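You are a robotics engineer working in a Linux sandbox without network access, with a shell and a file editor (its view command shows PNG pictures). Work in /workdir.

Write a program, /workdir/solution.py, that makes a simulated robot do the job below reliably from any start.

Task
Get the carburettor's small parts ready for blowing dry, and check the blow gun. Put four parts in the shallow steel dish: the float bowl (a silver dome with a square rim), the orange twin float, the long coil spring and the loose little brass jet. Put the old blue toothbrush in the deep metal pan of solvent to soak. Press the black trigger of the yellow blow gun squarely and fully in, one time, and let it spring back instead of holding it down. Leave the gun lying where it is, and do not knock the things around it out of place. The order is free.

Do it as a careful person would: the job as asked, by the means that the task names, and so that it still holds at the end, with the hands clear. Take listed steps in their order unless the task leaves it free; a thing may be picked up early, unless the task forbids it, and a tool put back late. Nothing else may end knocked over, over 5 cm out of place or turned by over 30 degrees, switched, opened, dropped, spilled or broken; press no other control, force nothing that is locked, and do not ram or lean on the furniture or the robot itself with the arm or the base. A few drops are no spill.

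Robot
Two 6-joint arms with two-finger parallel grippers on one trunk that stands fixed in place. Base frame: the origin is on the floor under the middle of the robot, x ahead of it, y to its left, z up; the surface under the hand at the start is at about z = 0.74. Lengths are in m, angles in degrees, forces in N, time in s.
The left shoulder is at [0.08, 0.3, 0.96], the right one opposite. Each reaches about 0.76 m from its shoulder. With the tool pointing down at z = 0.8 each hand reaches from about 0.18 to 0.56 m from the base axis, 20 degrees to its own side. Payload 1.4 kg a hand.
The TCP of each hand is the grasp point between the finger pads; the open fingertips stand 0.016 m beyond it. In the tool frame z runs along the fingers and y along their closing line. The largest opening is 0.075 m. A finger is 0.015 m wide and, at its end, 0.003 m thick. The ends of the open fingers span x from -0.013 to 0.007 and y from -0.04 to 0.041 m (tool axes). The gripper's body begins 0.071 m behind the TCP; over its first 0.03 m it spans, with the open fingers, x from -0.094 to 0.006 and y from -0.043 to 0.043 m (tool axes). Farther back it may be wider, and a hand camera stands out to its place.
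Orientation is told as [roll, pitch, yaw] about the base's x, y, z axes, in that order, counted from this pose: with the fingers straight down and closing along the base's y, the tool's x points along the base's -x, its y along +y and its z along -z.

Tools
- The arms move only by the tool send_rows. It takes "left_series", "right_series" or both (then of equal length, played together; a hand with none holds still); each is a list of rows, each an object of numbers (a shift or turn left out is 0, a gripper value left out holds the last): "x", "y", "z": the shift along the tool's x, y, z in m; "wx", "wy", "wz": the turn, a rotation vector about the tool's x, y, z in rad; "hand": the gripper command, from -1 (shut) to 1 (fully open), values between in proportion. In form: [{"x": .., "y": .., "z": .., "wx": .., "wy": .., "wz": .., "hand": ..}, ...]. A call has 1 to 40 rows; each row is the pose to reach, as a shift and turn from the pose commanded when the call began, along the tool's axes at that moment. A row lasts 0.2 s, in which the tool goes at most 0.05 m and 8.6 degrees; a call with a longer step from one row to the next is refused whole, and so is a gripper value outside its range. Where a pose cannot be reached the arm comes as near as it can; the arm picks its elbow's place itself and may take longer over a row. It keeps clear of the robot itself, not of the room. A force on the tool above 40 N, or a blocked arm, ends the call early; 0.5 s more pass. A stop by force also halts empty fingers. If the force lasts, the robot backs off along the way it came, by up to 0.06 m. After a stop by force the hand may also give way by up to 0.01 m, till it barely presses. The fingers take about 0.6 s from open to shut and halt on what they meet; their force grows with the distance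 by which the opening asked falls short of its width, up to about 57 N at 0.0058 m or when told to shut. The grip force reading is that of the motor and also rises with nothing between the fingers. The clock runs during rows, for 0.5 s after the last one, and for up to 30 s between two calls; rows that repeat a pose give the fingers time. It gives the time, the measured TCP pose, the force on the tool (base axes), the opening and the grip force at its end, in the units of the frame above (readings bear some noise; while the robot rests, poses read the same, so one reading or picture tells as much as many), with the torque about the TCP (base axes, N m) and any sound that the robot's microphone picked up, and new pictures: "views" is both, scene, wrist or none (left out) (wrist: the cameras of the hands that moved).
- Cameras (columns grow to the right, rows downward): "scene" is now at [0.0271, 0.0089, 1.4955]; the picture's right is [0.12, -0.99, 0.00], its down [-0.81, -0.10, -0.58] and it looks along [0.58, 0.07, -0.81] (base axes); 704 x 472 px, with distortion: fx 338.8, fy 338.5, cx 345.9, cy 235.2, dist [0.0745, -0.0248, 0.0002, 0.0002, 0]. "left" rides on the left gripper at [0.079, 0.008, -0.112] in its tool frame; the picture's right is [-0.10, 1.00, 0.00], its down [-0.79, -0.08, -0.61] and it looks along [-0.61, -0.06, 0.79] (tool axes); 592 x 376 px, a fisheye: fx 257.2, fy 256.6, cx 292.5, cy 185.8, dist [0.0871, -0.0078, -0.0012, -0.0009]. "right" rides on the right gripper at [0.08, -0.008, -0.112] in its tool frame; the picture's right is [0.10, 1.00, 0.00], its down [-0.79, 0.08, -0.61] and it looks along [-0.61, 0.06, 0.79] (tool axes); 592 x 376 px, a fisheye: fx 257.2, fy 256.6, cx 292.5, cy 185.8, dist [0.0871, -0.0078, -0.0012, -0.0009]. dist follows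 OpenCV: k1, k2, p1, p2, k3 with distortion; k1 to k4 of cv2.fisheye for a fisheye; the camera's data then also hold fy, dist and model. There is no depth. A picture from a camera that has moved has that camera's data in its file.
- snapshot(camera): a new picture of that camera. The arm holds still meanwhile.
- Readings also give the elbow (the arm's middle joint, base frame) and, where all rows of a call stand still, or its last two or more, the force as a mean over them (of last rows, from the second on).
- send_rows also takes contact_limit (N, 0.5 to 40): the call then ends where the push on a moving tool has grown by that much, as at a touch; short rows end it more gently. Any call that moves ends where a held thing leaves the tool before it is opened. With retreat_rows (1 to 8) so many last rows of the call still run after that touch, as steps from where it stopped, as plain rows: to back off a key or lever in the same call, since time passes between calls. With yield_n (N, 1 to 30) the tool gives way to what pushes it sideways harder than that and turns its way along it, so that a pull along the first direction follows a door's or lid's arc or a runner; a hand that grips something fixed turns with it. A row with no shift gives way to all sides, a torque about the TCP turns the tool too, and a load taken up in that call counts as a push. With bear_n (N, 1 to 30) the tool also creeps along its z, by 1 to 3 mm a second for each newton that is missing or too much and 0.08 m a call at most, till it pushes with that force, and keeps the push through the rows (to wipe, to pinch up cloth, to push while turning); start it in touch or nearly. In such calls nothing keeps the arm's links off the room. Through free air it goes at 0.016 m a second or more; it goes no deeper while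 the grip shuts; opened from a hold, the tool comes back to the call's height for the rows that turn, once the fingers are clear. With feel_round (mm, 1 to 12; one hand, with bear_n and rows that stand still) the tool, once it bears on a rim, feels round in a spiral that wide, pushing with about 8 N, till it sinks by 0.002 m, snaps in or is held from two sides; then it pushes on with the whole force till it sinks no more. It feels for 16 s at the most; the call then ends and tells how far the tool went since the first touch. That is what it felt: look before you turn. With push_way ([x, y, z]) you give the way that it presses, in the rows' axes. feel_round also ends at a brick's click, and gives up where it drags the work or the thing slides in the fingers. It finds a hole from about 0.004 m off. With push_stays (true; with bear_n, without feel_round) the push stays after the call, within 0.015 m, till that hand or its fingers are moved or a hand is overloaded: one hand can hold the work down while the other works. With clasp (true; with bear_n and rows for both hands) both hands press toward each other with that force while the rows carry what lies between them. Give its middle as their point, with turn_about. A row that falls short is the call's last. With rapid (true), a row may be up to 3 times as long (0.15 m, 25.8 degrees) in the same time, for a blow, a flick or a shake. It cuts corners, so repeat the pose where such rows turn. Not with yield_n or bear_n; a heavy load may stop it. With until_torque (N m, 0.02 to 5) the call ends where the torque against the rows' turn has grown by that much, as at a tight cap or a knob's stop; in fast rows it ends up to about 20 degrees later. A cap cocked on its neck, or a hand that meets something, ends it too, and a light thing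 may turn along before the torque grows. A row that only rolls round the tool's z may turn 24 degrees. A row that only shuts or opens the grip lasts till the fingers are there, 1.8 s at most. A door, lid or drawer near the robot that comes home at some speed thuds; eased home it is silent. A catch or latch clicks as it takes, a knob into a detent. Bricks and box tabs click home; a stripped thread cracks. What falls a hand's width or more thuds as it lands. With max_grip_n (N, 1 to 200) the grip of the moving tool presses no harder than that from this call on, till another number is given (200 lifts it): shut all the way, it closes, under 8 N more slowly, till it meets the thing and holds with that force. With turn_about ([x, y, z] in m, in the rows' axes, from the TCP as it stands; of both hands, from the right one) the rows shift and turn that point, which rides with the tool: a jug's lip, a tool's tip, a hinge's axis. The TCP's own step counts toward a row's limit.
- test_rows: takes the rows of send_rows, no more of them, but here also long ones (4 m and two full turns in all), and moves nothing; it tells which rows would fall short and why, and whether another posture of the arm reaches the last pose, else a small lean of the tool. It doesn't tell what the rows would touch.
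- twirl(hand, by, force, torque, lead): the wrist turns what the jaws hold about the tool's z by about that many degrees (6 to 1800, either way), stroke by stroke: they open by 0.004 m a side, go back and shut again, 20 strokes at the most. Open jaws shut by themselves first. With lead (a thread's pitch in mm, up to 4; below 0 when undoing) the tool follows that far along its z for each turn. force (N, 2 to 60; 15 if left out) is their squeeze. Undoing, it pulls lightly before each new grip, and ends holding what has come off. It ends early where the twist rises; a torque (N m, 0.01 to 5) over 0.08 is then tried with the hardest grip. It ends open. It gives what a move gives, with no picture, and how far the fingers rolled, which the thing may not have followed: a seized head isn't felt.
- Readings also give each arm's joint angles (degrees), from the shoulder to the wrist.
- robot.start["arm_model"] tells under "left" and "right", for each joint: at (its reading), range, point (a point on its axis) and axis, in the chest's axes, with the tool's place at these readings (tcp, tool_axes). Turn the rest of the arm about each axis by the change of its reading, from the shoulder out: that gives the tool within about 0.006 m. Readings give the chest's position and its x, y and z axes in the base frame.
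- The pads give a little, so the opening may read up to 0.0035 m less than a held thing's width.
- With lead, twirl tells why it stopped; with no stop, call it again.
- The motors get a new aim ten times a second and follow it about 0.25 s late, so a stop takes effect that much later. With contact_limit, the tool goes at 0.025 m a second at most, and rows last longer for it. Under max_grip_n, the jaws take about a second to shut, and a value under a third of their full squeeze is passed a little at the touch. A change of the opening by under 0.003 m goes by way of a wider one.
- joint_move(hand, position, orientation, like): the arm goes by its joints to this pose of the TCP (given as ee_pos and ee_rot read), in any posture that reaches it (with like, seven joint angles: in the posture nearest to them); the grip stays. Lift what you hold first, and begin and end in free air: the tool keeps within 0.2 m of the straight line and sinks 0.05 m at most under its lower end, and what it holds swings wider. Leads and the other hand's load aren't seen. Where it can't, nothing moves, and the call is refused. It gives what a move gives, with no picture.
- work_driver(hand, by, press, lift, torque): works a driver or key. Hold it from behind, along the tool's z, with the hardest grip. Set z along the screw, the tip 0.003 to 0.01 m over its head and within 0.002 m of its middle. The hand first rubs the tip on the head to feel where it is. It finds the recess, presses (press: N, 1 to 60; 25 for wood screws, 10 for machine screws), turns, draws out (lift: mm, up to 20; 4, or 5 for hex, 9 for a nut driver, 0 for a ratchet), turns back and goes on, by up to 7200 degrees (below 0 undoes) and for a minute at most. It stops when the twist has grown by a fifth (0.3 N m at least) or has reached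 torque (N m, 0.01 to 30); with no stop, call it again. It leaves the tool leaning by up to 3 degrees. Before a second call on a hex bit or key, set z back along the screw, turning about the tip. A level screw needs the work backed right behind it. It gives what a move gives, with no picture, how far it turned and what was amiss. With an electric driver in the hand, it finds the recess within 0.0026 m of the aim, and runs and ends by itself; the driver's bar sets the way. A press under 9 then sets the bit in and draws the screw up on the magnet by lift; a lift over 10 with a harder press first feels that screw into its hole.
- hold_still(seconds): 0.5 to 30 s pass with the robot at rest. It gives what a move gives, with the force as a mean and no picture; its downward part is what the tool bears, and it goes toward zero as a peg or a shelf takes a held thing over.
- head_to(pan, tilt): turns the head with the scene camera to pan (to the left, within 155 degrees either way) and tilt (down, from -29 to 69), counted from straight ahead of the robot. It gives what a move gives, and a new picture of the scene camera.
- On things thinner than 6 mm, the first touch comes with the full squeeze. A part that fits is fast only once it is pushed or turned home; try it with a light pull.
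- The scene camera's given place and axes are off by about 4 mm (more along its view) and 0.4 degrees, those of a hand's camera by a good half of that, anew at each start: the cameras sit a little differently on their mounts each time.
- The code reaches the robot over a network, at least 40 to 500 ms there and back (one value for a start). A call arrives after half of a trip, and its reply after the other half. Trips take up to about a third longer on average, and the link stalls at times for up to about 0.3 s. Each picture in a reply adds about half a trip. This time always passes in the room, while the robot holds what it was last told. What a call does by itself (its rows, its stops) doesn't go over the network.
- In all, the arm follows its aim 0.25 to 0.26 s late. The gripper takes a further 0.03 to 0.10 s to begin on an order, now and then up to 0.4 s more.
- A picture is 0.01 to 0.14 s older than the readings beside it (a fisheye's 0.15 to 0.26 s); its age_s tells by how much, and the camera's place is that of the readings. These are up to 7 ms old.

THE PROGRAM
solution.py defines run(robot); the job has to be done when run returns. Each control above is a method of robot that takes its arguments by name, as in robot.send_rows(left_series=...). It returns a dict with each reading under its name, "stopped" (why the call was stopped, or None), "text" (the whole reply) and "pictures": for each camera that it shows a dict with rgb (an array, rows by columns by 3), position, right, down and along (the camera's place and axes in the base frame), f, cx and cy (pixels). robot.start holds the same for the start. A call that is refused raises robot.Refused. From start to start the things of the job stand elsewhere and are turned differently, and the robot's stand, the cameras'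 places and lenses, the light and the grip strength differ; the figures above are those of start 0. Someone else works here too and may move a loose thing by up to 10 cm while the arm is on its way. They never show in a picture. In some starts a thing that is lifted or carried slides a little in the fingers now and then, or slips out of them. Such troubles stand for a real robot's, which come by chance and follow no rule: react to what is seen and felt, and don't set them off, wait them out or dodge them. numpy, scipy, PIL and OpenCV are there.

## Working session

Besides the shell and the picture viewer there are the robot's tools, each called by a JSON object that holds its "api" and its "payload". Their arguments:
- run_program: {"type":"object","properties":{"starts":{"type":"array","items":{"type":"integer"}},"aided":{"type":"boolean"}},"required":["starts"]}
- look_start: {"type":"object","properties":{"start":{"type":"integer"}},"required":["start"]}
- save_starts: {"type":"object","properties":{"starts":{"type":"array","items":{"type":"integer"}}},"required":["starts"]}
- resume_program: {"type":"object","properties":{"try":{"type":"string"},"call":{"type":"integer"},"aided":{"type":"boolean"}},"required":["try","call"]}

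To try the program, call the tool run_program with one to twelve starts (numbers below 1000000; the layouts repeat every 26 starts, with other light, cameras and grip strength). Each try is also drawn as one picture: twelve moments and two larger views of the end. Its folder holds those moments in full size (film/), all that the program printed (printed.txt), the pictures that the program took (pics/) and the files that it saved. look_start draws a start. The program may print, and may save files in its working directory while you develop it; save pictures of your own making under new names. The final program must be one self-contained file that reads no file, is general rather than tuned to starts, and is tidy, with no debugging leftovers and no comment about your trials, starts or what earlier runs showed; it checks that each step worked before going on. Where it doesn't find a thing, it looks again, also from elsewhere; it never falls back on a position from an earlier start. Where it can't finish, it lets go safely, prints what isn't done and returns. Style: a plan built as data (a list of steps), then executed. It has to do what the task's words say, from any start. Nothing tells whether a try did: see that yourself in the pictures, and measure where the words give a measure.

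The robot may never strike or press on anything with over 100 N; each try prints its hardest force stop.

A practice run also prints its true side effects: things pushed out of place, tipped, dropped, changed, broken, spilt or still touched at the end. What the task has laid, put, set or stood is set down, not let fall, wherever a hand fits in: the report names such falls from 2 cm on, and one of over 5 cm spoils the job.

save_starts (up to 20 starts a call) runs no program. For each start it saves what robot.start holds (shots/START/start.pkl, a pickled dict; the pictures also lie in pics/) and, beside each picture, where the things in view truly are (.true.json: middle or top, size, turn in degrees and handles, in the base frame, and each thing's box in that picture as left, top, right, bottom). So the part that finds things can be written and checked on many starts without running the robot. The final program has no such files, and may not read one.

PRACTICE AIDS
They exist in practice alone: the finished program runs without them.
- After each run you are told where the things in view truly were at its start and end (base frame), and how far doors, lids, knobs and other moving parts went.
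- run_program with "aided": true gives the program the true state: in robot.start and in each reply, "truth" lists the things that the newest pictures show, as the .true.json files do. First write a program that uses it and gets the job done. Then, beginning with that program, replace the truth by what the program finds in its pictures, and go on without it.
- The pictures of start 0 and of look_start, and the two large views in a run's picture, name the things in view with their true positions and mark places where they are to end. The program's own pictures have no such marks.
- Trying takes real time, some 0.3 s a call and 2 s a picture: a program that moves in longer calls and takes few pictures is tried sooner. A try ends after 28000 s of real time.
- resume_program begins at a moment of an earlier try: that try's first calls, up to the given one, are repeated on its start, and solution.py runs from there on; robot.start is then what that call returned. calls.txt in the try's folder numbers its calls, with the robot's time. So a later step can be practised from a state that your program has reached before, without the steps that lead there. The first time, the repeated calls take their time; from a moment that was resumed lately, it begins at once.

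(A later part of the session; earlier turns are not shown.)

View /workdir/tmp/m0.png

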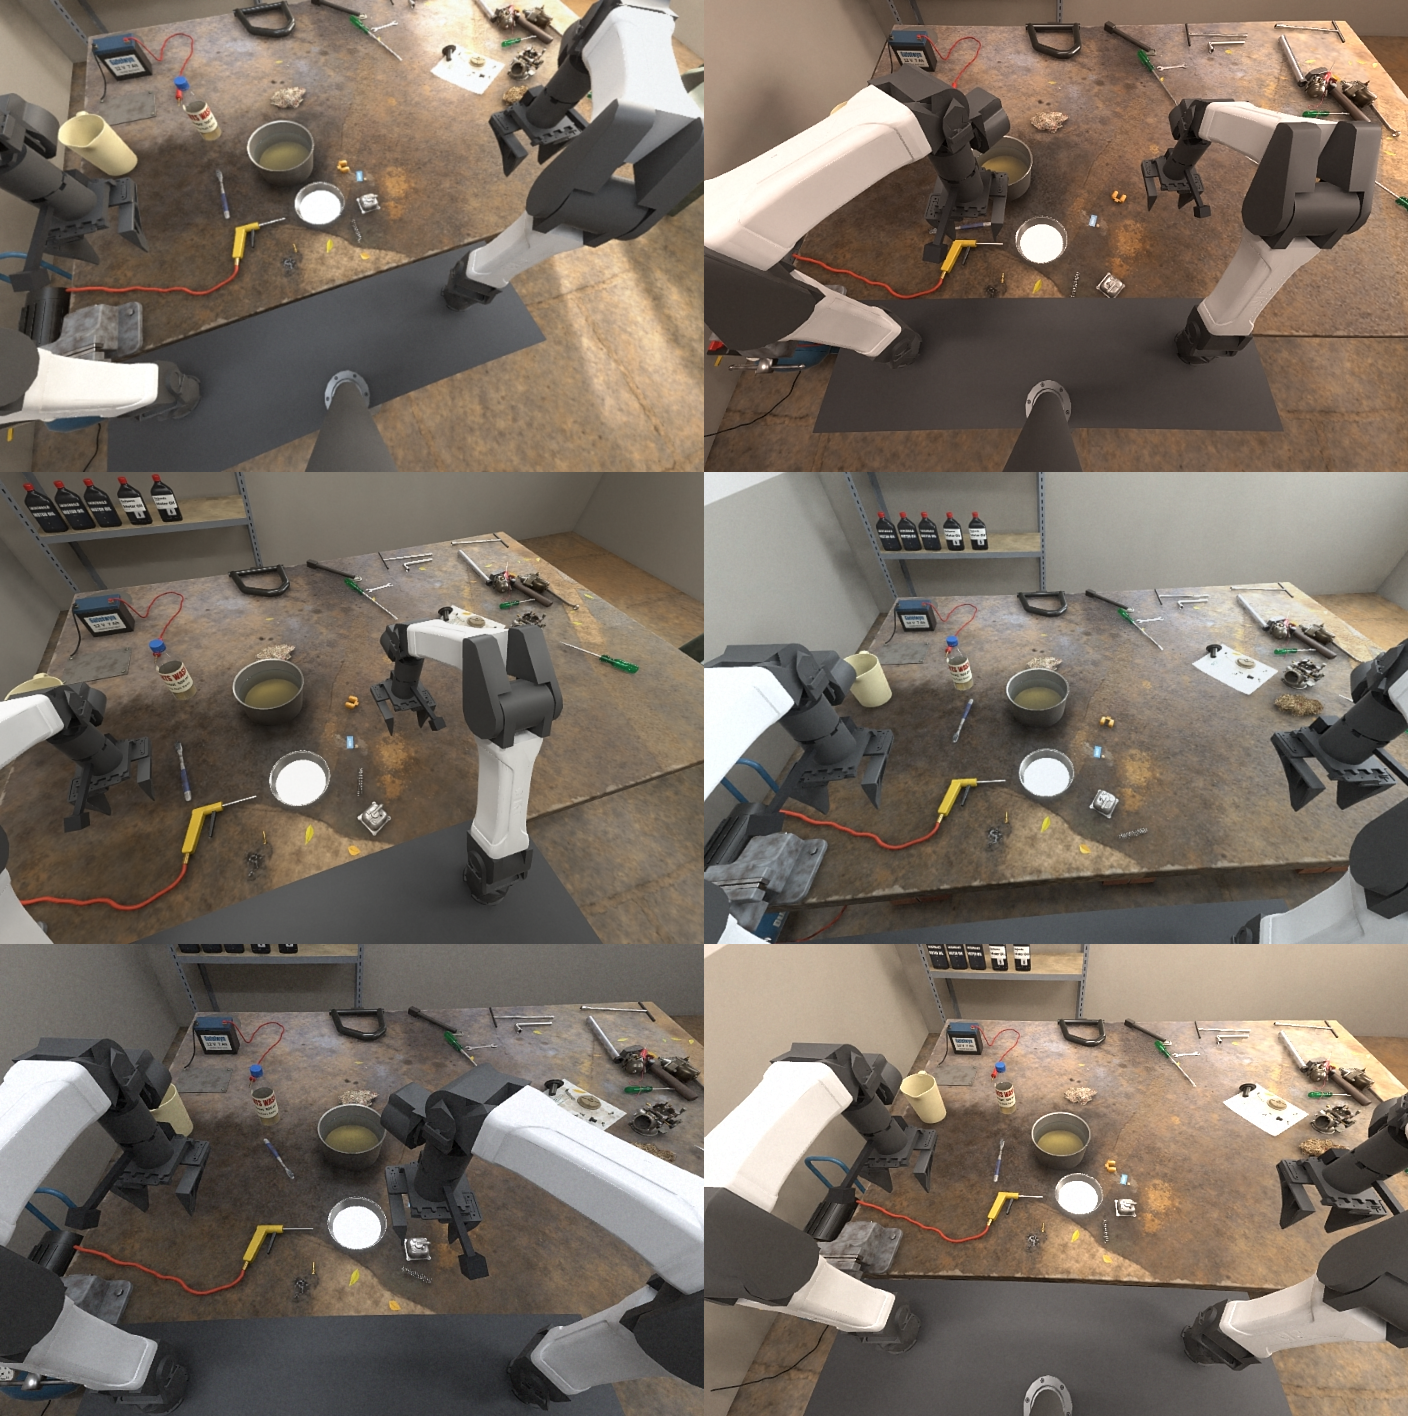

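```bash
cd /workdir; python3 -c "
import pickle,numpy as np
for s in range(40):
    d=pickle.load(open(f'shots/{s}/start.pkl','rb'))
    p=d['pictures']
    print(s,d['left_ee_pos'],d['left_ee_rot'],d['right_ee_pos'],d['chest position'],d['head pan, tilt'],p['scene']['position'],p['scene']['f'],p['scene']['rgb'].shape[:2],p['scene'].get('model'),'|',p['left']['f'],p['left']['rgb'].shape[:2],p['left'].get('model'),np.round(p['left']['position']-d['left_ee_pos'],3),np.round(p['left']['along'],2),np.round(p['left']['right'],2))
"
```

```text
0 [0.3978, 0.2998, 0.8847] [-0.4, -0.2, -0.2] [0.3981, -0.303, 0.8841] [0.0002, 0.0001, 0.9601] [6.9, 54.3] [0.0271 0.0089 1.4955] 338.8 (472, 704) radial | 257.2 (376, 592) fisheye [-0.08   0.008  0.111] [ 0.61 -0.07 -0.79] [ 0.1   0.99 -0.01]
1 [0.306, 0.3003, 1.0322] [-0.3, -0.1, 0.0] [0.2478, -0.4756, 1.0311] [0.0, -0.0001, 0.9599] [-18.6, 65.3] [ 0.0117 -0.0194  1.4826] 269.6 (472, 704) radial | 257.2 (376, 592) fisheye [-0.079  0.009  0.111] [ 0.61 -0.07 -0.79] [ 0.1   1.   -0.01]
2 [0.2375, 0.1335, 1.0339] [-0.5, 0.0, -0.2] [0.3956, -0.3026, 0.8844] [-0.0, -0.0, 0.96] [-0.3, 63.9] [ 1.6600e-02 -3.0000e-04  1.4841e+00] 269.4 (472, 704) radial | 257.2 (376, 592) fisheye [-0.079  0.01   0.111] [ 0.61 -0.07 -0.79] [ 0.1   0.99 -0.01]
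3 [0.3982, 0.3013, 0.8859] [-0.5, -0.3, 0.1] [0.3976, -0.3033, 0.8847] [-0.0, 0.0001, 0.9601] [-17.7, 51.1] [ 0.0271 -0.0233  1.4997] 311.7 (472, 704) radial | 257.2 (376, 592) fisheye [-0.08   0.009  0.111] [ 0.61 -0.07 -0.79] [ 0.1   1.   -0.01]
4 [0.3068, 0.2999, 1.0319] [0.4, -0.3, -0.5] [0.2545, -0.4689, 1.0309] [0.0, -0.0001, 0.9601] [-4.1, 45.6] [ 0.0355 -0.0059  1.5072] 306.3 (472, 704) radial | 257.2 (376, 592) fisheye [-0.08   0.008  0.111] [ 0.61 -0.06 -0.79] [0.11 0.99 0.01]
5 [0.3057, 0.3002, 1.0326] [0.5, -0.1, -0.6] [0.2387, -0.1308, 1.0337] [-0.0001, 0.0001, 0.96] [-1.3, 55.0] [ 0.0268 -0.0017  1.4946] 310.9 (472, 704) radial | 257.2 (376, 592) fisheye [-0.079  0.008  0.111] [ 0.61 -0.06 -0.79] [0.11 0.99 0.01]
6 [0.3058, 0.3002, 1.0318] [-0.4, 0.1, 0.1] [0.2478, -0.4756, 1.0309] [0.0001, -0.0001, 0.96] [1.5, 56.6] [0.0251 0.0019 1.4925] 260.2 (472, 704) radial | 257.2 (376, 592) fisheye [-0.08   0.009  0.111] [ 0.61 -0.06 -0.79] [ 0.1   1.   -0.01]
7 [0.3048, 0.2997, 1.0317] [0.4, 0.2, -0.6] [0.2497, -0.1083, 1.0324] [0.0001, 0.0, 0.96] [4.1, 60.2] [0.0208 0.0048 1.4883] 300.4 (472, 704) radial | 257.2 (376, 592) fisheye [-0.079  0.008  0.112] [ 0.61 -0.06 -0.79] [0.11 0.99 0.01]
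8 [0.2473, 0.1182, 1.033] [-0.1, -0.4, -0.2] [0.397, -0.2996, 0.8845] [-0.0, 0.0, 0.9601] [24.2, 65.5] [0.0093 0.0248 1.4824] 275.8 (472, 704) radial | 257.2 (376, 592) fisheye [-0.081  0.009  0.11 ] [ 0.61 -0.06 -0.79] [ 0.1  1.  -0. ]
9 [0.2444, 0.1198, 1.0333] [-0.4, 0.0, -0.2] [0.2415, -0.1323, 1.0363] [-0.0001, 0.0, 0.9599] [-6.4, 58.2] [ 0.0229 -0.0077  1.4906] 317.1 (472, 704) radial | 257.2 (376, 592) fisheye [-0.08   0.008  0.111] [ 0.61 -0.07 -0.79] [ 0.1   0.99 -0.01]
10 [0.3069, 0.3, 1.0327] [-0.4, -0.3, 0.0] [0.2842, -0.1742, 1.0329] [-0.0002, -0.0001, 0.96] [-5.4, 54.6] [ 0.027  -0.007   1.4951] 303.5 (472, 704) radial | 257.2 (376, 592) fisheye [-0.08   0.008  0.11 ] [ 0.61 -0.07 -0.79] [ 0.1   1.   -0.01]
11 [0.3034, 0.3, 1.032] [-0.4, 0.9, -0.2] [0.2803, -0.1796, 1.0331] [0.0, 0.0001, 0.96] [-2.3, 53.8] [ 0.028  -0.0031  1.4961] 315.7 (472, 704) radial | 257.2 (376, 592) fisheye [-0.078  0.009  0.113] [ 0.6  -0.07 -0.8 ] [ 0.1   1.   -0.01]
12 [0.25, 0.1068, 1.0324] [-0.5, 0.0, -0.3] [0.398, -0.3031, 0.8847] [0.0001, -0.0002, 0.96] [-13.0, 61.6] [ 0.0177 -0.0148  1.4867] 300.6 (472, 704) radial | 257.2 (376, 592) fisheye [-0.08   0.01   0.111] [ 0.61 -0.07 -0.79] [ 0.1   0.99 -0.01]
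13 [0.2454, 0.1191, 1.0334] [-0.3, 0.2, 0.0] [0.3976, -0.2999, 0.8842] [0.0001, -0.0001, 0.9601] [-1.5, 56.7] [ 0.025  -0.0018  1.4925] 283.5 (472, 704) radial | 257.2 (376, 592) fisheye [-0.079  0.009  0.111] [ 0.61 -0.07 -0.79] [ 0.1   1.   -0.01]
14 [0.2457, 0.1163, 1.0331] [-0.6, 0.1, -0.2] [0.2468, -0.1149, 1.0333] [0.0, 0.0001, 0.9599] [-9.1, 54.7] [ 0.0263 -0.0115  1.495 ] 271.4 (472, 704) radial | 257.2 (376, 592) fisheye [-0.079  0.009  0.111] [ 0.61 -0.07 -0.79] [ 0.1   0.99 -0.01]
15 [0.3982, 0.2997, 0.8857] [-0.4, -0.3, -0.2] [0.3974, -0.3027, 0.8847] [0.0001, -0.0001, 0.9601] [4.1, 51.3] [0.0304 0.0054 1.4994] 263.1 (472, 704) radial | 257.2 (376, 592) fisheye [-0.079  0.009  0.111] [ 0.61 -0.07 -0.79] [ 0.1   1.   -0.01]
16 [0.3057, 0.3026, 1.032] [0.4, 0.0, 0.1] [0.2417, -0.477, 1.0319] [-0.0, 0.0001, 0.9599] [-10.9, 59.3] [ 0.0208 -0.0129  1.4893] 339.5 (472, 704) radial | 257.2 (376, 592) fisheye [-0.079  0.007  0.111] [ 0.61 -0.05 -0.79] [0.1  1.   0.01]
17 [0.3981, 0.3006, 0.8853] [-0.4, -0.2, 0.1] [0.3982, -0.3008, 0.8845] [-0.0001, 0.0001, 0.9598] [-15.2, 54.8] [ 0.0245 -0.0191  1.4949] 349.6 (472, 704) radial | 257.2 (376, 592) fisheye [-0.081  0.008  0.111] [ 0.61 -0.07 -0.79] [ 0.1   1.   -0.01]
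18 [0.3052, 0.3003, 1.0313] [-0.4, 0.1, 0.0] [0.2508, -0.1091, 1.0323] [-0.0001, -0.0001, 0.96] [-7.6, 52.8] [ 0.0284 -0.01    1.4975] 276.8 (472, 704) radial | 257.2 (376, 592) fisheye [-0.079  0.008  0.111] [ 0.61 -0.06 -0.79] [ 0.1   1.   -0.01]
19 [0.3981, 0.3004, 0.8842] [-0.5, -0.3, 0.0] [0.2903, -0.1712, 1.0356] [-0.0001, 0.0001, 0.9601] [-3.2, 56.2] [ 0.0254 -0.004   1.4931] 283.0 (472, 704) radial | 257.2 (376, 592) fisheye [-0.08   0.008  0.11 ] [ 0.61 -0.07 -0.79] [ 0.1   1.   -0.01]
20 [0.3066, 0.3023, 1.0311] [0.4, -0.2, 0.0] [0.2395, -0.4831, 1.0299] [0.0001, -0.0, 0.96] [-8.4, 52.6] [ 0.0291 -0.0112  1.4969] 284.4 (472, 704) radial | 257.2 (376, 592) fisheye [-0.081  0.007  0.111] [ 0.61 -0.05 -0.79] [0.1  1.   0.01]
21 [0.3066, 0.2997, 1.0309] [0.3, -0.3, -0.6] [0.2487, -0.1099, 1.0329] [0.0, 0.0, 0.96] [12.7, 60.8] [0.0187 0.0146 1.4875] 358.7 (472, 704) radial | 257.2 (376, 592) fisheye [-0.08   0.009  0.111] [ 0.61 -0.06 -0.79] [0.11 0.99 0.01]
22 [0.3059, 0.2981, 1.0321] [-0.2, 0.1, -0.5] [0.2485, -0.4751, 1.0316] [0.0001, 0.0001, 0.96] [-9.6, 57.1] [ 0.0236 -0.0117  1.492 ] 359.0 (472, 704) radial | 257.2 (376, 592) fisheye [-0.08   0.009  0.111] [ 0.61 -0.07 -0.79] [ 0.11  0.99 -0.  ]
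23 [0.3058, 0.2997, 1.032] [0.3, 0.0, -0.6] [0.2445, -0.4841, 1.0312] [0.0, 0.0002, 0.96] [5.2, 48.6] [0.0328 0.0072 1.503 ] 331.1 (472, 704) radial | 257.2 (376, 592) fisheye [-0.079  0.008  0.111] [ 0.61 -0.06 -0.79] [0.11 0.99 0.01]
24 [0.3107, 0.2999, 1.0338] [-0.3, -1.5, -0.1] [0.2924, -0.1679, 1.0355] [0.0, 0.0, 0.96] [-5.0, 53.6] [ 0.028  -0.0065  1.4964] 282.8 (472, 704) radial | 257.2 (376, 592) fisheye [-0.083  0.009  0.109] [ 0.63 -0.07 -0.77] [ 0.1   1.   -0.01]
25 [0.3059, 0.2981, 1.0325] [-0.3, 0.0, -0.5] [0.245, -0.1188, 1.0332] [0.0, -0.0002, 0.9601] [11.4, 65.3] [0.0136 0.012  1.4825] 281.5 (472, 704) radial | 257.2 (376, 592) fisheye [-0.08   0.009  0.111] [ 0.61 -0.07 -0.79] [ 0.11  0.99 -0.01]
26 [0.3059, 0.3003, 1.0319] [-0.3, -0.1, -0.1] [0.2513, -0.1142, 1.0324] [-0.0, 0.0001, 0.9601] [8.4, 60.5] [0.02   0.0097 1.488 ] 329.4 (472, 704) radial | 257.2 (376, 592) fisheye [-0.08   0.008  0.111] [ 0.61 -0.06 -0.79] [ 0.1   1.   -0.01]
27 [0.3062, 0.2999, 1.0325] [0.4, -0.2, -0.5] [0.2847, -0.1694, 1.0321] [0.0002, 0.0001, 0.9601] [5.2, 47.4] [0.0339 0.0072 1.5048] 268.1 (472, 704) radial | 257.2 (376, 592) fisheye [-0.08   0.007  0.111] [ 0.61 -0.06 -0.79] [0.1  0.99 0.01]
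28 [0.2727, 0.1945, 1.0334] [0.1, -0.4, -0.2] [0.3957, -0.3, 0.8843] [-0.0001, 0.0001, 0.9601] [-8.5, 60.3] [ 0.0202 -0.01    1.4882] 317.7 (472, 704) radial | 257.2 (376, 592) fisheye [-0.081  0.008  0.111] [ 0.61 -0.06 -0.79] [0.1 1.  0. ]
29 [0.3984, 0.3007, 0.8849] [-0.4, -0.3, 0.0] [0.247, -0.1224, 1.0363] [-0.0001, 0.0001, 0.9601] [17.8, 64.1] [0.0134 0.0191 1.4839] 294.7 (472, 704) radial | 257.2 (376, 592) fisheye [-0.08   0.009  0.111] [ 0.62 -0.06 -0.79] [ 0.1   1.   -0.01]
30 [0.2442, 0.1216, 1.0333] [-0.6, 0.1, -0.1] [0.2546, -0.4688, 1.0331] [-0.0, 0.0001, 0.96] [-18.0, 50.9] [ 0.0272 -0.0238  1.5   ] 358.0 (472, 704) radial | 257.2 (376, 592) fisheye [-0.08   0.009  0.111] [ 0.61 -0.07 -0.79] [ 0.1   1.   -0.01]
31 [0.3975, 0.303, 0.8859] [0.5, -0.2, 0.0] [0.3967, -0.3025, 0.8847] [0.0001, 0.0001, 0.9598] [17.4, 63.0] [0.0148 0.0191 1.4851] 319.2 (472, 704) radial | 257.2 (376, 592) fisheye [-0.079  0.007  0.111] [ 0.61 -0.06 -0.79] [0.1  0.99 0.01]
32 [0.3057, 0.2996, 1.0327] [0.3, 0.0, -0.6] [0.2855, -0.171, 1.0329] [-0.0, 0.0, 0.9601] [-4.9, 50.2] [ 0.0313 -0.0067  1.5008] 319.5 (472, 704) radial | 257.2 (376, 592) fisheye [-0.08   0.007  0.111] [ 0.61 -0.06 -0.79] [0.11 0.99 0.01]
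33 [0.3038, 0.3005, 1.0306] [-0.3, 0.9, 0.0] [0.2503, -0.1105, 1.0325] [0.0001, 0.0, 0.96] [10.9, 64.0] [0.0153 0.0118 1.4839] 267.7 (472, 704) radial | 257.2 (376, 592) fisheye [-0.078  0.009  0.113] [ 0.6  -0.06 -0.8 ] [ 0.1   1.   -0.01]
34 [0.2426, 0.1276, 1.0334] [0.0, -0.4, -0.2] [0.397, -0.2995, 0.8845] [-0.0002, -0.0, 0.9599] [25.7, 62.5] [0.0119 0.0279 1.4856] 293.9 (472, 704) radial | 257.2 (376, 592) fisheye [-0.08   0.009  0.111] [ 0.61 -0.06 -0.79] [0.1  0.99 0.  ]
35 [0.3064, 0.3002, 1.0316] [0.4, -0.1, -0.5] [0.258, -0.4656, 1.0309] [-0.0, -0.0002, 0.96] [-2.8, 57.1] [ 0.0245 -0.0034  1.4919] 325.5 (472, 704) radial | 257.2 (376, 592) fisheye [-0.08   0.008  0.111] [ 0.61 -0.06 -0.79] [0.11 0.99 0.01]
36 [0.3065, 0.3, 1.0332] [0.4, -0.3, -0.5] [0.2751, -0.1881, 1.0338] [-0.0001, -0.0001, 0.96] [-15.0, 58.9] [ 0.0202 -0.0176  1.4898] 289.6 (472, 704) radial | 257.2 (376, 592) fisheye [-0.079  0.008  0.111] [ 0.61 -0.06 -0.79] [0.11 0.99 0.01]
37 [0.3939, 0.2984, 0.8939] [-0.1, 0.7, -0.7] [0.2451, -0.1257, 1.0362] [0.0001, -0.0002, 0.96] [2.6, 57.7] [0.0238 0.0032 1.4912] 329.6 (472, 704) radial | 257.2 (376, 592) fisheye [-0.078  0.009  0.112] [ 0.6  -0.07 -0.8 ] [ 0.11  0.99 -0.  ]
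38 [0.2499, 0.1061, 1.0326] [-0.7, 0.0, -0.2] [0.3982, -0.3009, 0.8849] [-0.0, 0.0002, 0.9601] [-5.9, 57.6] [ 0.0236 -0.0072  1.4914] 332.8 (472, 704) radial | 257.2 (376, 592) fisheye [-0.08   0.009  0.111] [ 0.61 -0.07 -0.79] [ 0.1   0.99 -0.01]
39 [0.2393, 0.1297, 1.0336] [-0.4, 0.3, -0.2] [0.398, -0.3011, 0.8845] [-0.0003, -0.0001, 0.9599] [15.4, 60.4] [0.0184 0.0177 1.488 ] 311.1 (472, 704) radial | 257.2 (376, 592) fisheye [-0.08   0.009  0.111] [ 0.61 -0.07 -0.79] [ 0.1   0.99 -0.01]
```

```bash
cd /workdir; python3 -c "
import cv2,numpy as np
ims=[cv2.resize(cv2.imread(f'shots/{s}/pics/000_{c}.png'),(592,376)) for s in (2,5,8,11) for c in ('right','left')]
cv2.imwrite(f'tmp/m.png',np.vstack([np.hstack(ims[i:i+2]) for i in (0,2,4,6)]))
"
```

```text
(no output)
```

View /workdir/tmp/m.png

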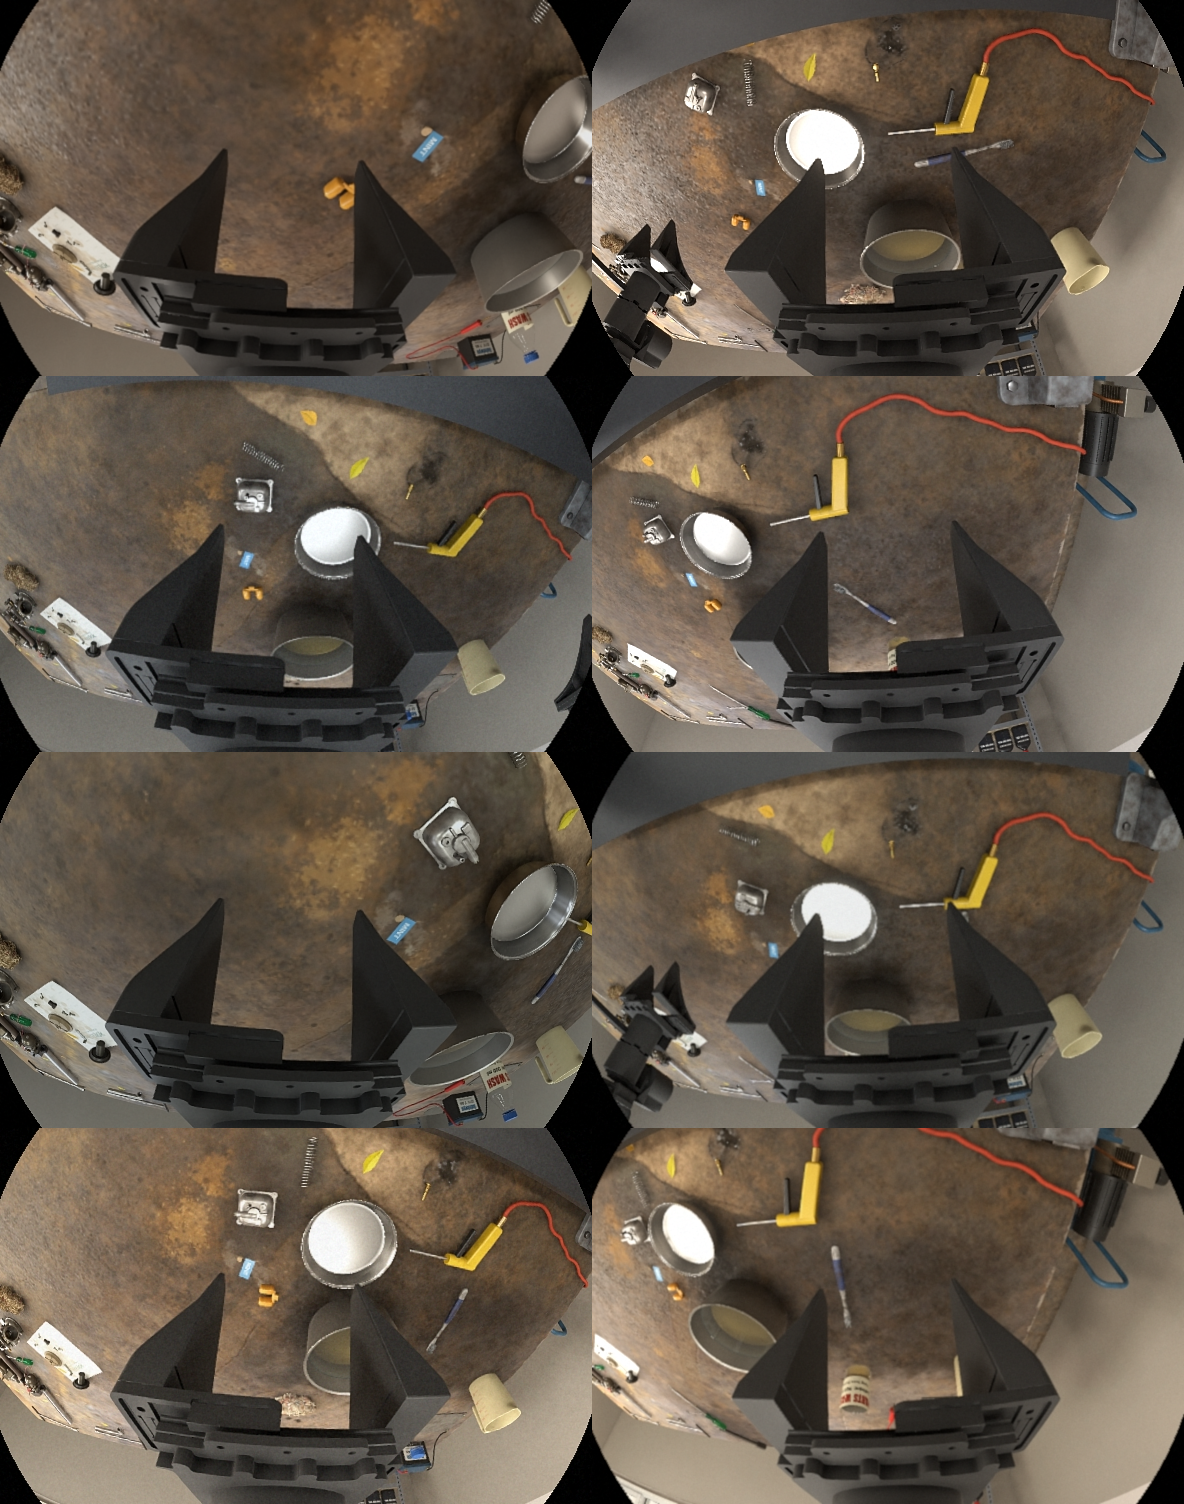

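```bash
cd /workdir; cat > dev/geo.py <<'E'
import cv2
import numpy as np
from scipy.spatial.transform import Rotation

BENCH = 0.74
DOWN = np.diag([-1.0, 1.0, -1.0])

def turn(v):
    return Rotation.from_rotvec(v).as_matrix()

def turn_of(m):
    return Rotation.from_matrix(m).as_rotvec()

class Camera:
    def __init__(self, d):
        self.rgb = np.ascontiguousarray(d["rgb"])
        self.p = np.array(d["position"], float)
        self.R = Rotation.from_matrix(np.column_stack([d["right"], d["down"], d["along"]])).as_matrix()
        self.f = np.array([d["f"], d.get("fy", d["f"])], float)
        self.c = np.array([d["cx"], d["cy"]], float)
        self.fisheye = d.get("model") == "fisheye"
        self.k = np.array(d.get("dist", np.zeros(5)), float)
        self.h, self.w = self.rgb.shape[:2]

    def lens(self, q):
        k = self.k
        if self.fisheye:
            r = np.hypot(q[..., 0], q[..., 1]) + 1e-12
            t = np.arctan2(r, q[..., 2])
            t2 = np.minimum(t * t, 2.0)
            s = t * (1 + t2 * (k[0] + t2 * (k[1] + t2 * (k[2] + t2 * k[3])))) / r
        else:
            z = np.maximum(q[..., 2], 1e-3)
            r2 = np.minimum((q[..., 0] ** 2 + q[..., 1] ** 2) / z ** 2, 3.0)
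            s = (1 + r2 * (k[0] + r2 * (k[1] + r2 * k[4]))) / z
        return q[..., :2] * s[..., None] * self.f + self.c

    def project(self, P):
        return self.lens((np.asarray(P, float) - self.p) @ self.R)

    def local_rays(self, px):
        m = (np.asarray(px, float) - self.c) / self.f
        rd = np.hypot(m[..., 0], m[..., 1]) + 1e-12
        t = np.linspace(0, 1.5 if self.fisheye else 1.1, 600)
        table = (self.lens(np.stack([np.sin(t), 0 * t, np.cos(t)], -1))[:, 0] - self.c[0]) / self.f[0]
        a = np.interp(rd, table, t)
        return np.concatenate([m * (np.sin(a) / rd)[..., None], np.cos(a)[..., None]], -1)

    def on_plane(self, px, z):
        d = self.local_rays(px) @ self.R.T
        return self.p + d * ((z - self.p[2]) / np.minimum(d[..., 2], -1e-3))[..., None]

def ortho(cam, x0, x1, y0, y1, res, z=BENCH, img=None):
    xs = np.arange(x1, x0, -res); ys = np.arange(y1, y0, -res)
    X, Y = np.meshgrid(xs, ys, indexing='ij')
    px = cam.project(np.stack([X, Y, np.full_like(X, z)], -1)).astype(np.float32)
    return cv2.remap(cam.rgb if img is None else img, px[..., 0], px[..., 1], cv2.INTER_CUBIC)
E
cat > dev/t1.py <<'E'
import pickle,sys,json
sys.path.insert(0,'dev')
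from geo import *
d=pickle.load(open('shots/2/start.pkl','rb'))
c=Camera(d['pictures']['scene'])
print(c.on_plane([[300,298],[400,298],[110,432],[578,429],[130,300],[345,398]],0.893))
for s in range(0,40,4):
    d=pickle.load(open(f'shots/{s}/start.pkl','rb'))
    print(d['pictures']['scene']['dist'],d['pictures']['left']['dist'],d['pictures']['left']['cx'])
    for h in ('left','right'):
        m=d['arm_model'][h]; P=np.array(m['point']);A=np.array(m['axis']);R=np.array(m['tool_axes']);t=np.array(m['tcp'])
        print(h,m['at'],np.round([np.linalg.norm(P[3]-P[1]),np.linalg.norm(P[4]-P[3])],4),np.round(R@(P[6]-t),4),np.round(R@(P[5]-t),4),np.round(R@(P[4]-t),4))
        Rt=Rotation.from_euler('xyz',d[h+'_ee_rot'],degrees=True).as_matrix()@DOWN
        cc=Camera(d['pictures'][h])
        if s==0: print(Rt.T@(cc.p-d[h+'_ee_pos']),Rt.T@cc.R, Rt,R)
d=pickle.load(open('shots/11/start.pkl','rb'))
ims=[ortho(Camera(d['pictures'][k]),0.1,0.8,-0.45,0.45,0.0015) for k in ('scene','right','left')]
cv2.imwrite('tmp/m.png',np.hstack(ims)[...,::-1])
E
python3 dev/t1.py
```

```text
[[ 0.15419956  0.09909731  0.893     ]
 [ 0.15314565 -0.11892832  0.893     ]
 [-0.07117987  0.40854629  0.893     ]
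 [-0.07131625 -0.40332925  0.893     ]
 [ 0.156085    0.45537925  0.893     ]
 [-0.02968392  0.0016266   0.893     ]]
[ 0.0745 -0.0248  0.0002  0.0002  0.    ] [ 0.0871 -0.0078 -0.0012 -0.0009] 292.5
left [-0.09, 26.76, 0.0, 93.25, 59.79, 89.64, -0.34] [0.264  0.2522] [-0.044 -0.    -0.131] [-0.0835  0.0002 -0.1662] [-0.044  -0.0005 -0.2403]
[ 0.07944158  0.00734573 -0.11113197] [[-0.09882481 -0.78693889 -0.60906554]
 [ 0.99510419 -0.07744901 -0.06139462]
 [ 0.00114229 -0.61215099  0.79074007]] [[-0.99998782  0.00351494  0.00346618]
 [ 0.00349063  0.99996945 -0.0069934 ]
 [-0.00349065 -0.00698122 -0.99996954]] [[-1.      0.0043 -0.0033]
 [ 0.0043  1.     -0.0063]
 [ 0.0033 -0.0063 -1.    ]]
right [-0.3, 26.73, 0.0, 93.4, 59.54, 90.36, -0.24] [0.264  0.2522] [-0.044   0.     -0.1311] [-0.0835 -0.0002 -0.1663] [-0.0441 -0.0004 -0.2404]
[ 0.07940188 -0.00842075 -0.11186122] [[ 0.09769809 -0.78686906 -0.60933748]
 [ 0.99521555  0.07788541  0.05899036]
 [ 0.00104081 -0.61218538  0.79071359]] [[-0.99998477  0.00178184  0.00522364]
 [ 0.0017453   0.99997404 -0.00699039]
 [-0.00523596 -0.00698116 -0.99996192]] [[-1.      0.001  -0.0057]
 [ 0.0011  1.     -0.0064]
 [ 0.0057 -0.0064 -1.    ]]
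[ 0.0745 -0.0248  0.0002  0.0002  0.    ] [ 0.0871 -0.0078 -0.0012 -0.0009] 292.5
left [0.28, 4.8, 0.0, 87.62, 87.25, 90.38, -0.24] [0.264  0.2522] [-0.044  -0.     -0.1311] [-0.0835  0.0002 -0.1663] [-0.044   0.0004 -0.2404]
right [-34.95, 5.05, 0.0, 87.64, 86.91, 90.57, -34.76] [0.264  0.2522] [-4.41e-02  1.00e-04 -1.31e-01] [-0.0765 -0.0225 -0.1663] [-0.0437 -0.0006 -0.2403]
[ 0.0745 -0.0248  0.0002  0.0002  0.    ] [ 0.0871 -0.0078 -0.0012 -0.0009] 292.5
left [38.31, 5.52, 0.0, 86.61, 87.47, 90.22, 38.12] [0.264  0.2522] [-4.40e-02  1.00e-04 -1.31e-01] [-0.0751 -0.0244 -0.1663] [-0.0442  0.0003 -0.2403]
right [0.25, 26.79, 0.0, 93.27, 59.98, 90.32, -0.28] [0.264  0.2522] [-0.0439 -0.     -0.131 ] [-0.0835 -0.0002 -0.1663] [-0.0439 -0.0004 -0.2403]
[ 0.0745 -0.0248  0.0002  0.0002  0.    ] [ 0.0871 -0.0078 -0.0012 -0.0009] 292.5
left [39.33, 7.61, 0.0, 84.48, 87.54, 89.6, 39.08] [0.264  0.2523] [-0.044  0.    -0.131] [-0.0746 -0.0249 -0.1663] [-0.0437 -0.0004 -0.2403]
right [-0.28, 26.7, 0.0, 93.32, 59.69, 90.42, -0.23] [0.264  0.2523] [-0.044 -0.    -0.131] [-8.340e-02 -1.000e-04 -1.663e-01] [-0.044  -0.0005 -0.2403]
[ 0.0745 -0.0248  0.0002  0.0002  0.    ] [ 0.0871 -0.0078 -0.0012 -0.0009] 292.5
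left [-0.3, 4.86, 0.0, 87.64, 87.48, 90.42, -0.22] [0.264  0.2523] [-0.044 -0.    -0.131] [-8.350e-02  1.000e-04 -1.663e-01] [-0.044   0.0005 -0.2403]
right [-37.69, 3.8, 0.0, 88.78, 86.98, 90.68, -37.57] [0.264  0.2522] [-0.0441 -0.     -0.131 ] [-0.0754 -0.0241 -0.1663] [-0.0435 -0.0007 -0.2403]
[ 0.0745 -0.0248  0.0002  0.0002  0.    ] [ 0.0871 -0.0078 -0.0012 -0.0009] 292.5
left [-0.27, 4.8, 0.0, 87.91, 87.12, 90.37, -0.3] [0.264  0.2523] [-0.0441 -0.     -0.131 ] [-0.0836  0.0002 -0.1663] [-0.0441  0.0005 -0.2403]
right [-38.92, 4.27, 0.0, 88.75, 86.6, 90.69, -38.81] [0.264  0.2522] [-0.044  0.    -0.131] [-0.0748 -0.0247 -0.1663] [-0.0434 -0.0007 -0.2403]
[ 0.0745 -0.0248  0.0002  0.0002  0.    ] [ 0.0871 -0.0078 -0.0012 -0.0009] 292.5
left [-0.21, 4.69, 0.0, 87.19, 86.62, 89.65, -0.25] [0.264  0.2522] [-4.41e-02 -1.00e-04 -1.31e-01] [-8.350e-02  1.000e-04 -1.663e-01] [-0.044  -0.0005 -0.2403]
right [25.72, 7.49, 0.0, 83.69, 87.46, 90.28, 25.72] [0.264  0.2523] [-0.044 -0.    -0.131] [-0.0796  0.0171 -0.1663] [-0.0442 -0.0003 -0.2403]
[ 0.0745 -0.0248  0.0002  0.0002  0.    ] [ 0.0871 -0.0078 -0.0012 -0.0009] 292.5
left [22.53, 1.92, 0.0, 90.32, 87.46, 90.28, 22.38] [0.264  0.2522] [-0.044  0.    -0.131] [-0.0806 -0.0151 -0.1664] [-0.0441  0.0003 -0.2403]
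right [0.19, 26.85, 0.0, 93.34, 60.18, 90.35, -0.25] [0.2639 0.2523] [-0.0441 -0.     -0.131 ] [-0.0835 -0.0002 -0.1663] [-0.0441 -0.0004 -0.2403]
[ 0.0745 -0.0248  0.0002  0.0002  0.    ] [ 0.0871 -0.0078 -0.0012 -0.0009] 292.5
left [0.33, 4.86, 0.0, 87.44, 87.68, 90.32, -0.21] [0.264  0.2522] [-0.0439 -0.     -0.131 ] [-8.340e-02  1.000e-04 -1.663e-01] [-0.044   0.0004 -0.2403]
right [25.38, 6.61, 0.0, 85.5, 87.53, 89.57, 25.25] [0.2639 0.2523] [-0.044  0.    -0.131] [-0.0797  0.0169 -0.1663] [-0.0438  0.0006 -0.2403]
[ 0.0745 -0.0248  0.0002  0.0002  0.    ] [ 0.0871 -0.0078 -0.0012 -0.0009] 292.5
left [0.27, 4.8, 0.0, 87.37, 87.51, 90.38, -0.22] [0.264  0.2523] [-0.0439  0.     -0.1311] [-8.340e-02  1.000e-04 -1.663e-01] [-0.044   0.0005 -0.2404]
right [23.31, 3.07, 0.0, 89.13, 87.58, 89.85, 23.05] [0.264  0.2522] [-0.044  0.    -0.131] [-0.0804  0.0155 -0.1662] [-4.390e-02  2.000e-04 -2.403e-01]
```

View /workdir/tmp/m.png

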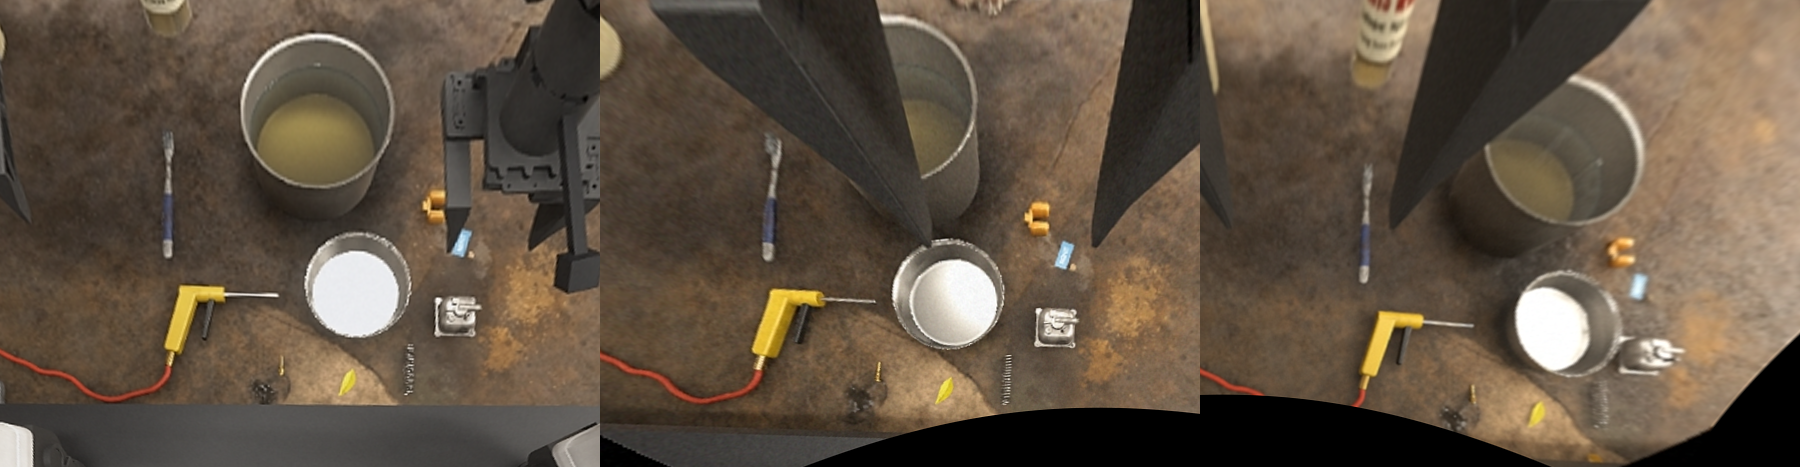

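```bash
cd /workdir; cat > dev/t2.py <<'E'
import pickle,sys,json
sys.path.insert(0,'dev')
from geo import *
out=[]
for h in ('right','left'):
    A=np.array([pickle.load(open(f'shots/{s}/start.pkl','rb'))['pictures'][h]['rgb'] for s in range(40)]).astype(np.float32)
    m=A.mean(0)
    m=cv2.resize((255*(m/255)**0.6).astype(np.uint8),None,fx=2,fy=2,interpolation=cv2.INTER_CUBIC)
    for x in range(0,592,50): cv2.line(m,(2*x,0),(2*x,752),(0,255,0),1); cv2.putText(m,str(x),(2*x+2,12),0,0.4,(255,255,0))
    for y in range(0,376,50): cv2.line(m,(0,2*y),(1184,2*y),(0,255,0),1); cv2.putText(m,str(y),(2,2*y+12),0,0.4,(255,255,0))
    out.append(m)
cv2.imwrite('tmp/m.png',np.vstack(out)[...,::-1])
E
python3 dev/t2.py
```

```text
(no output)
```

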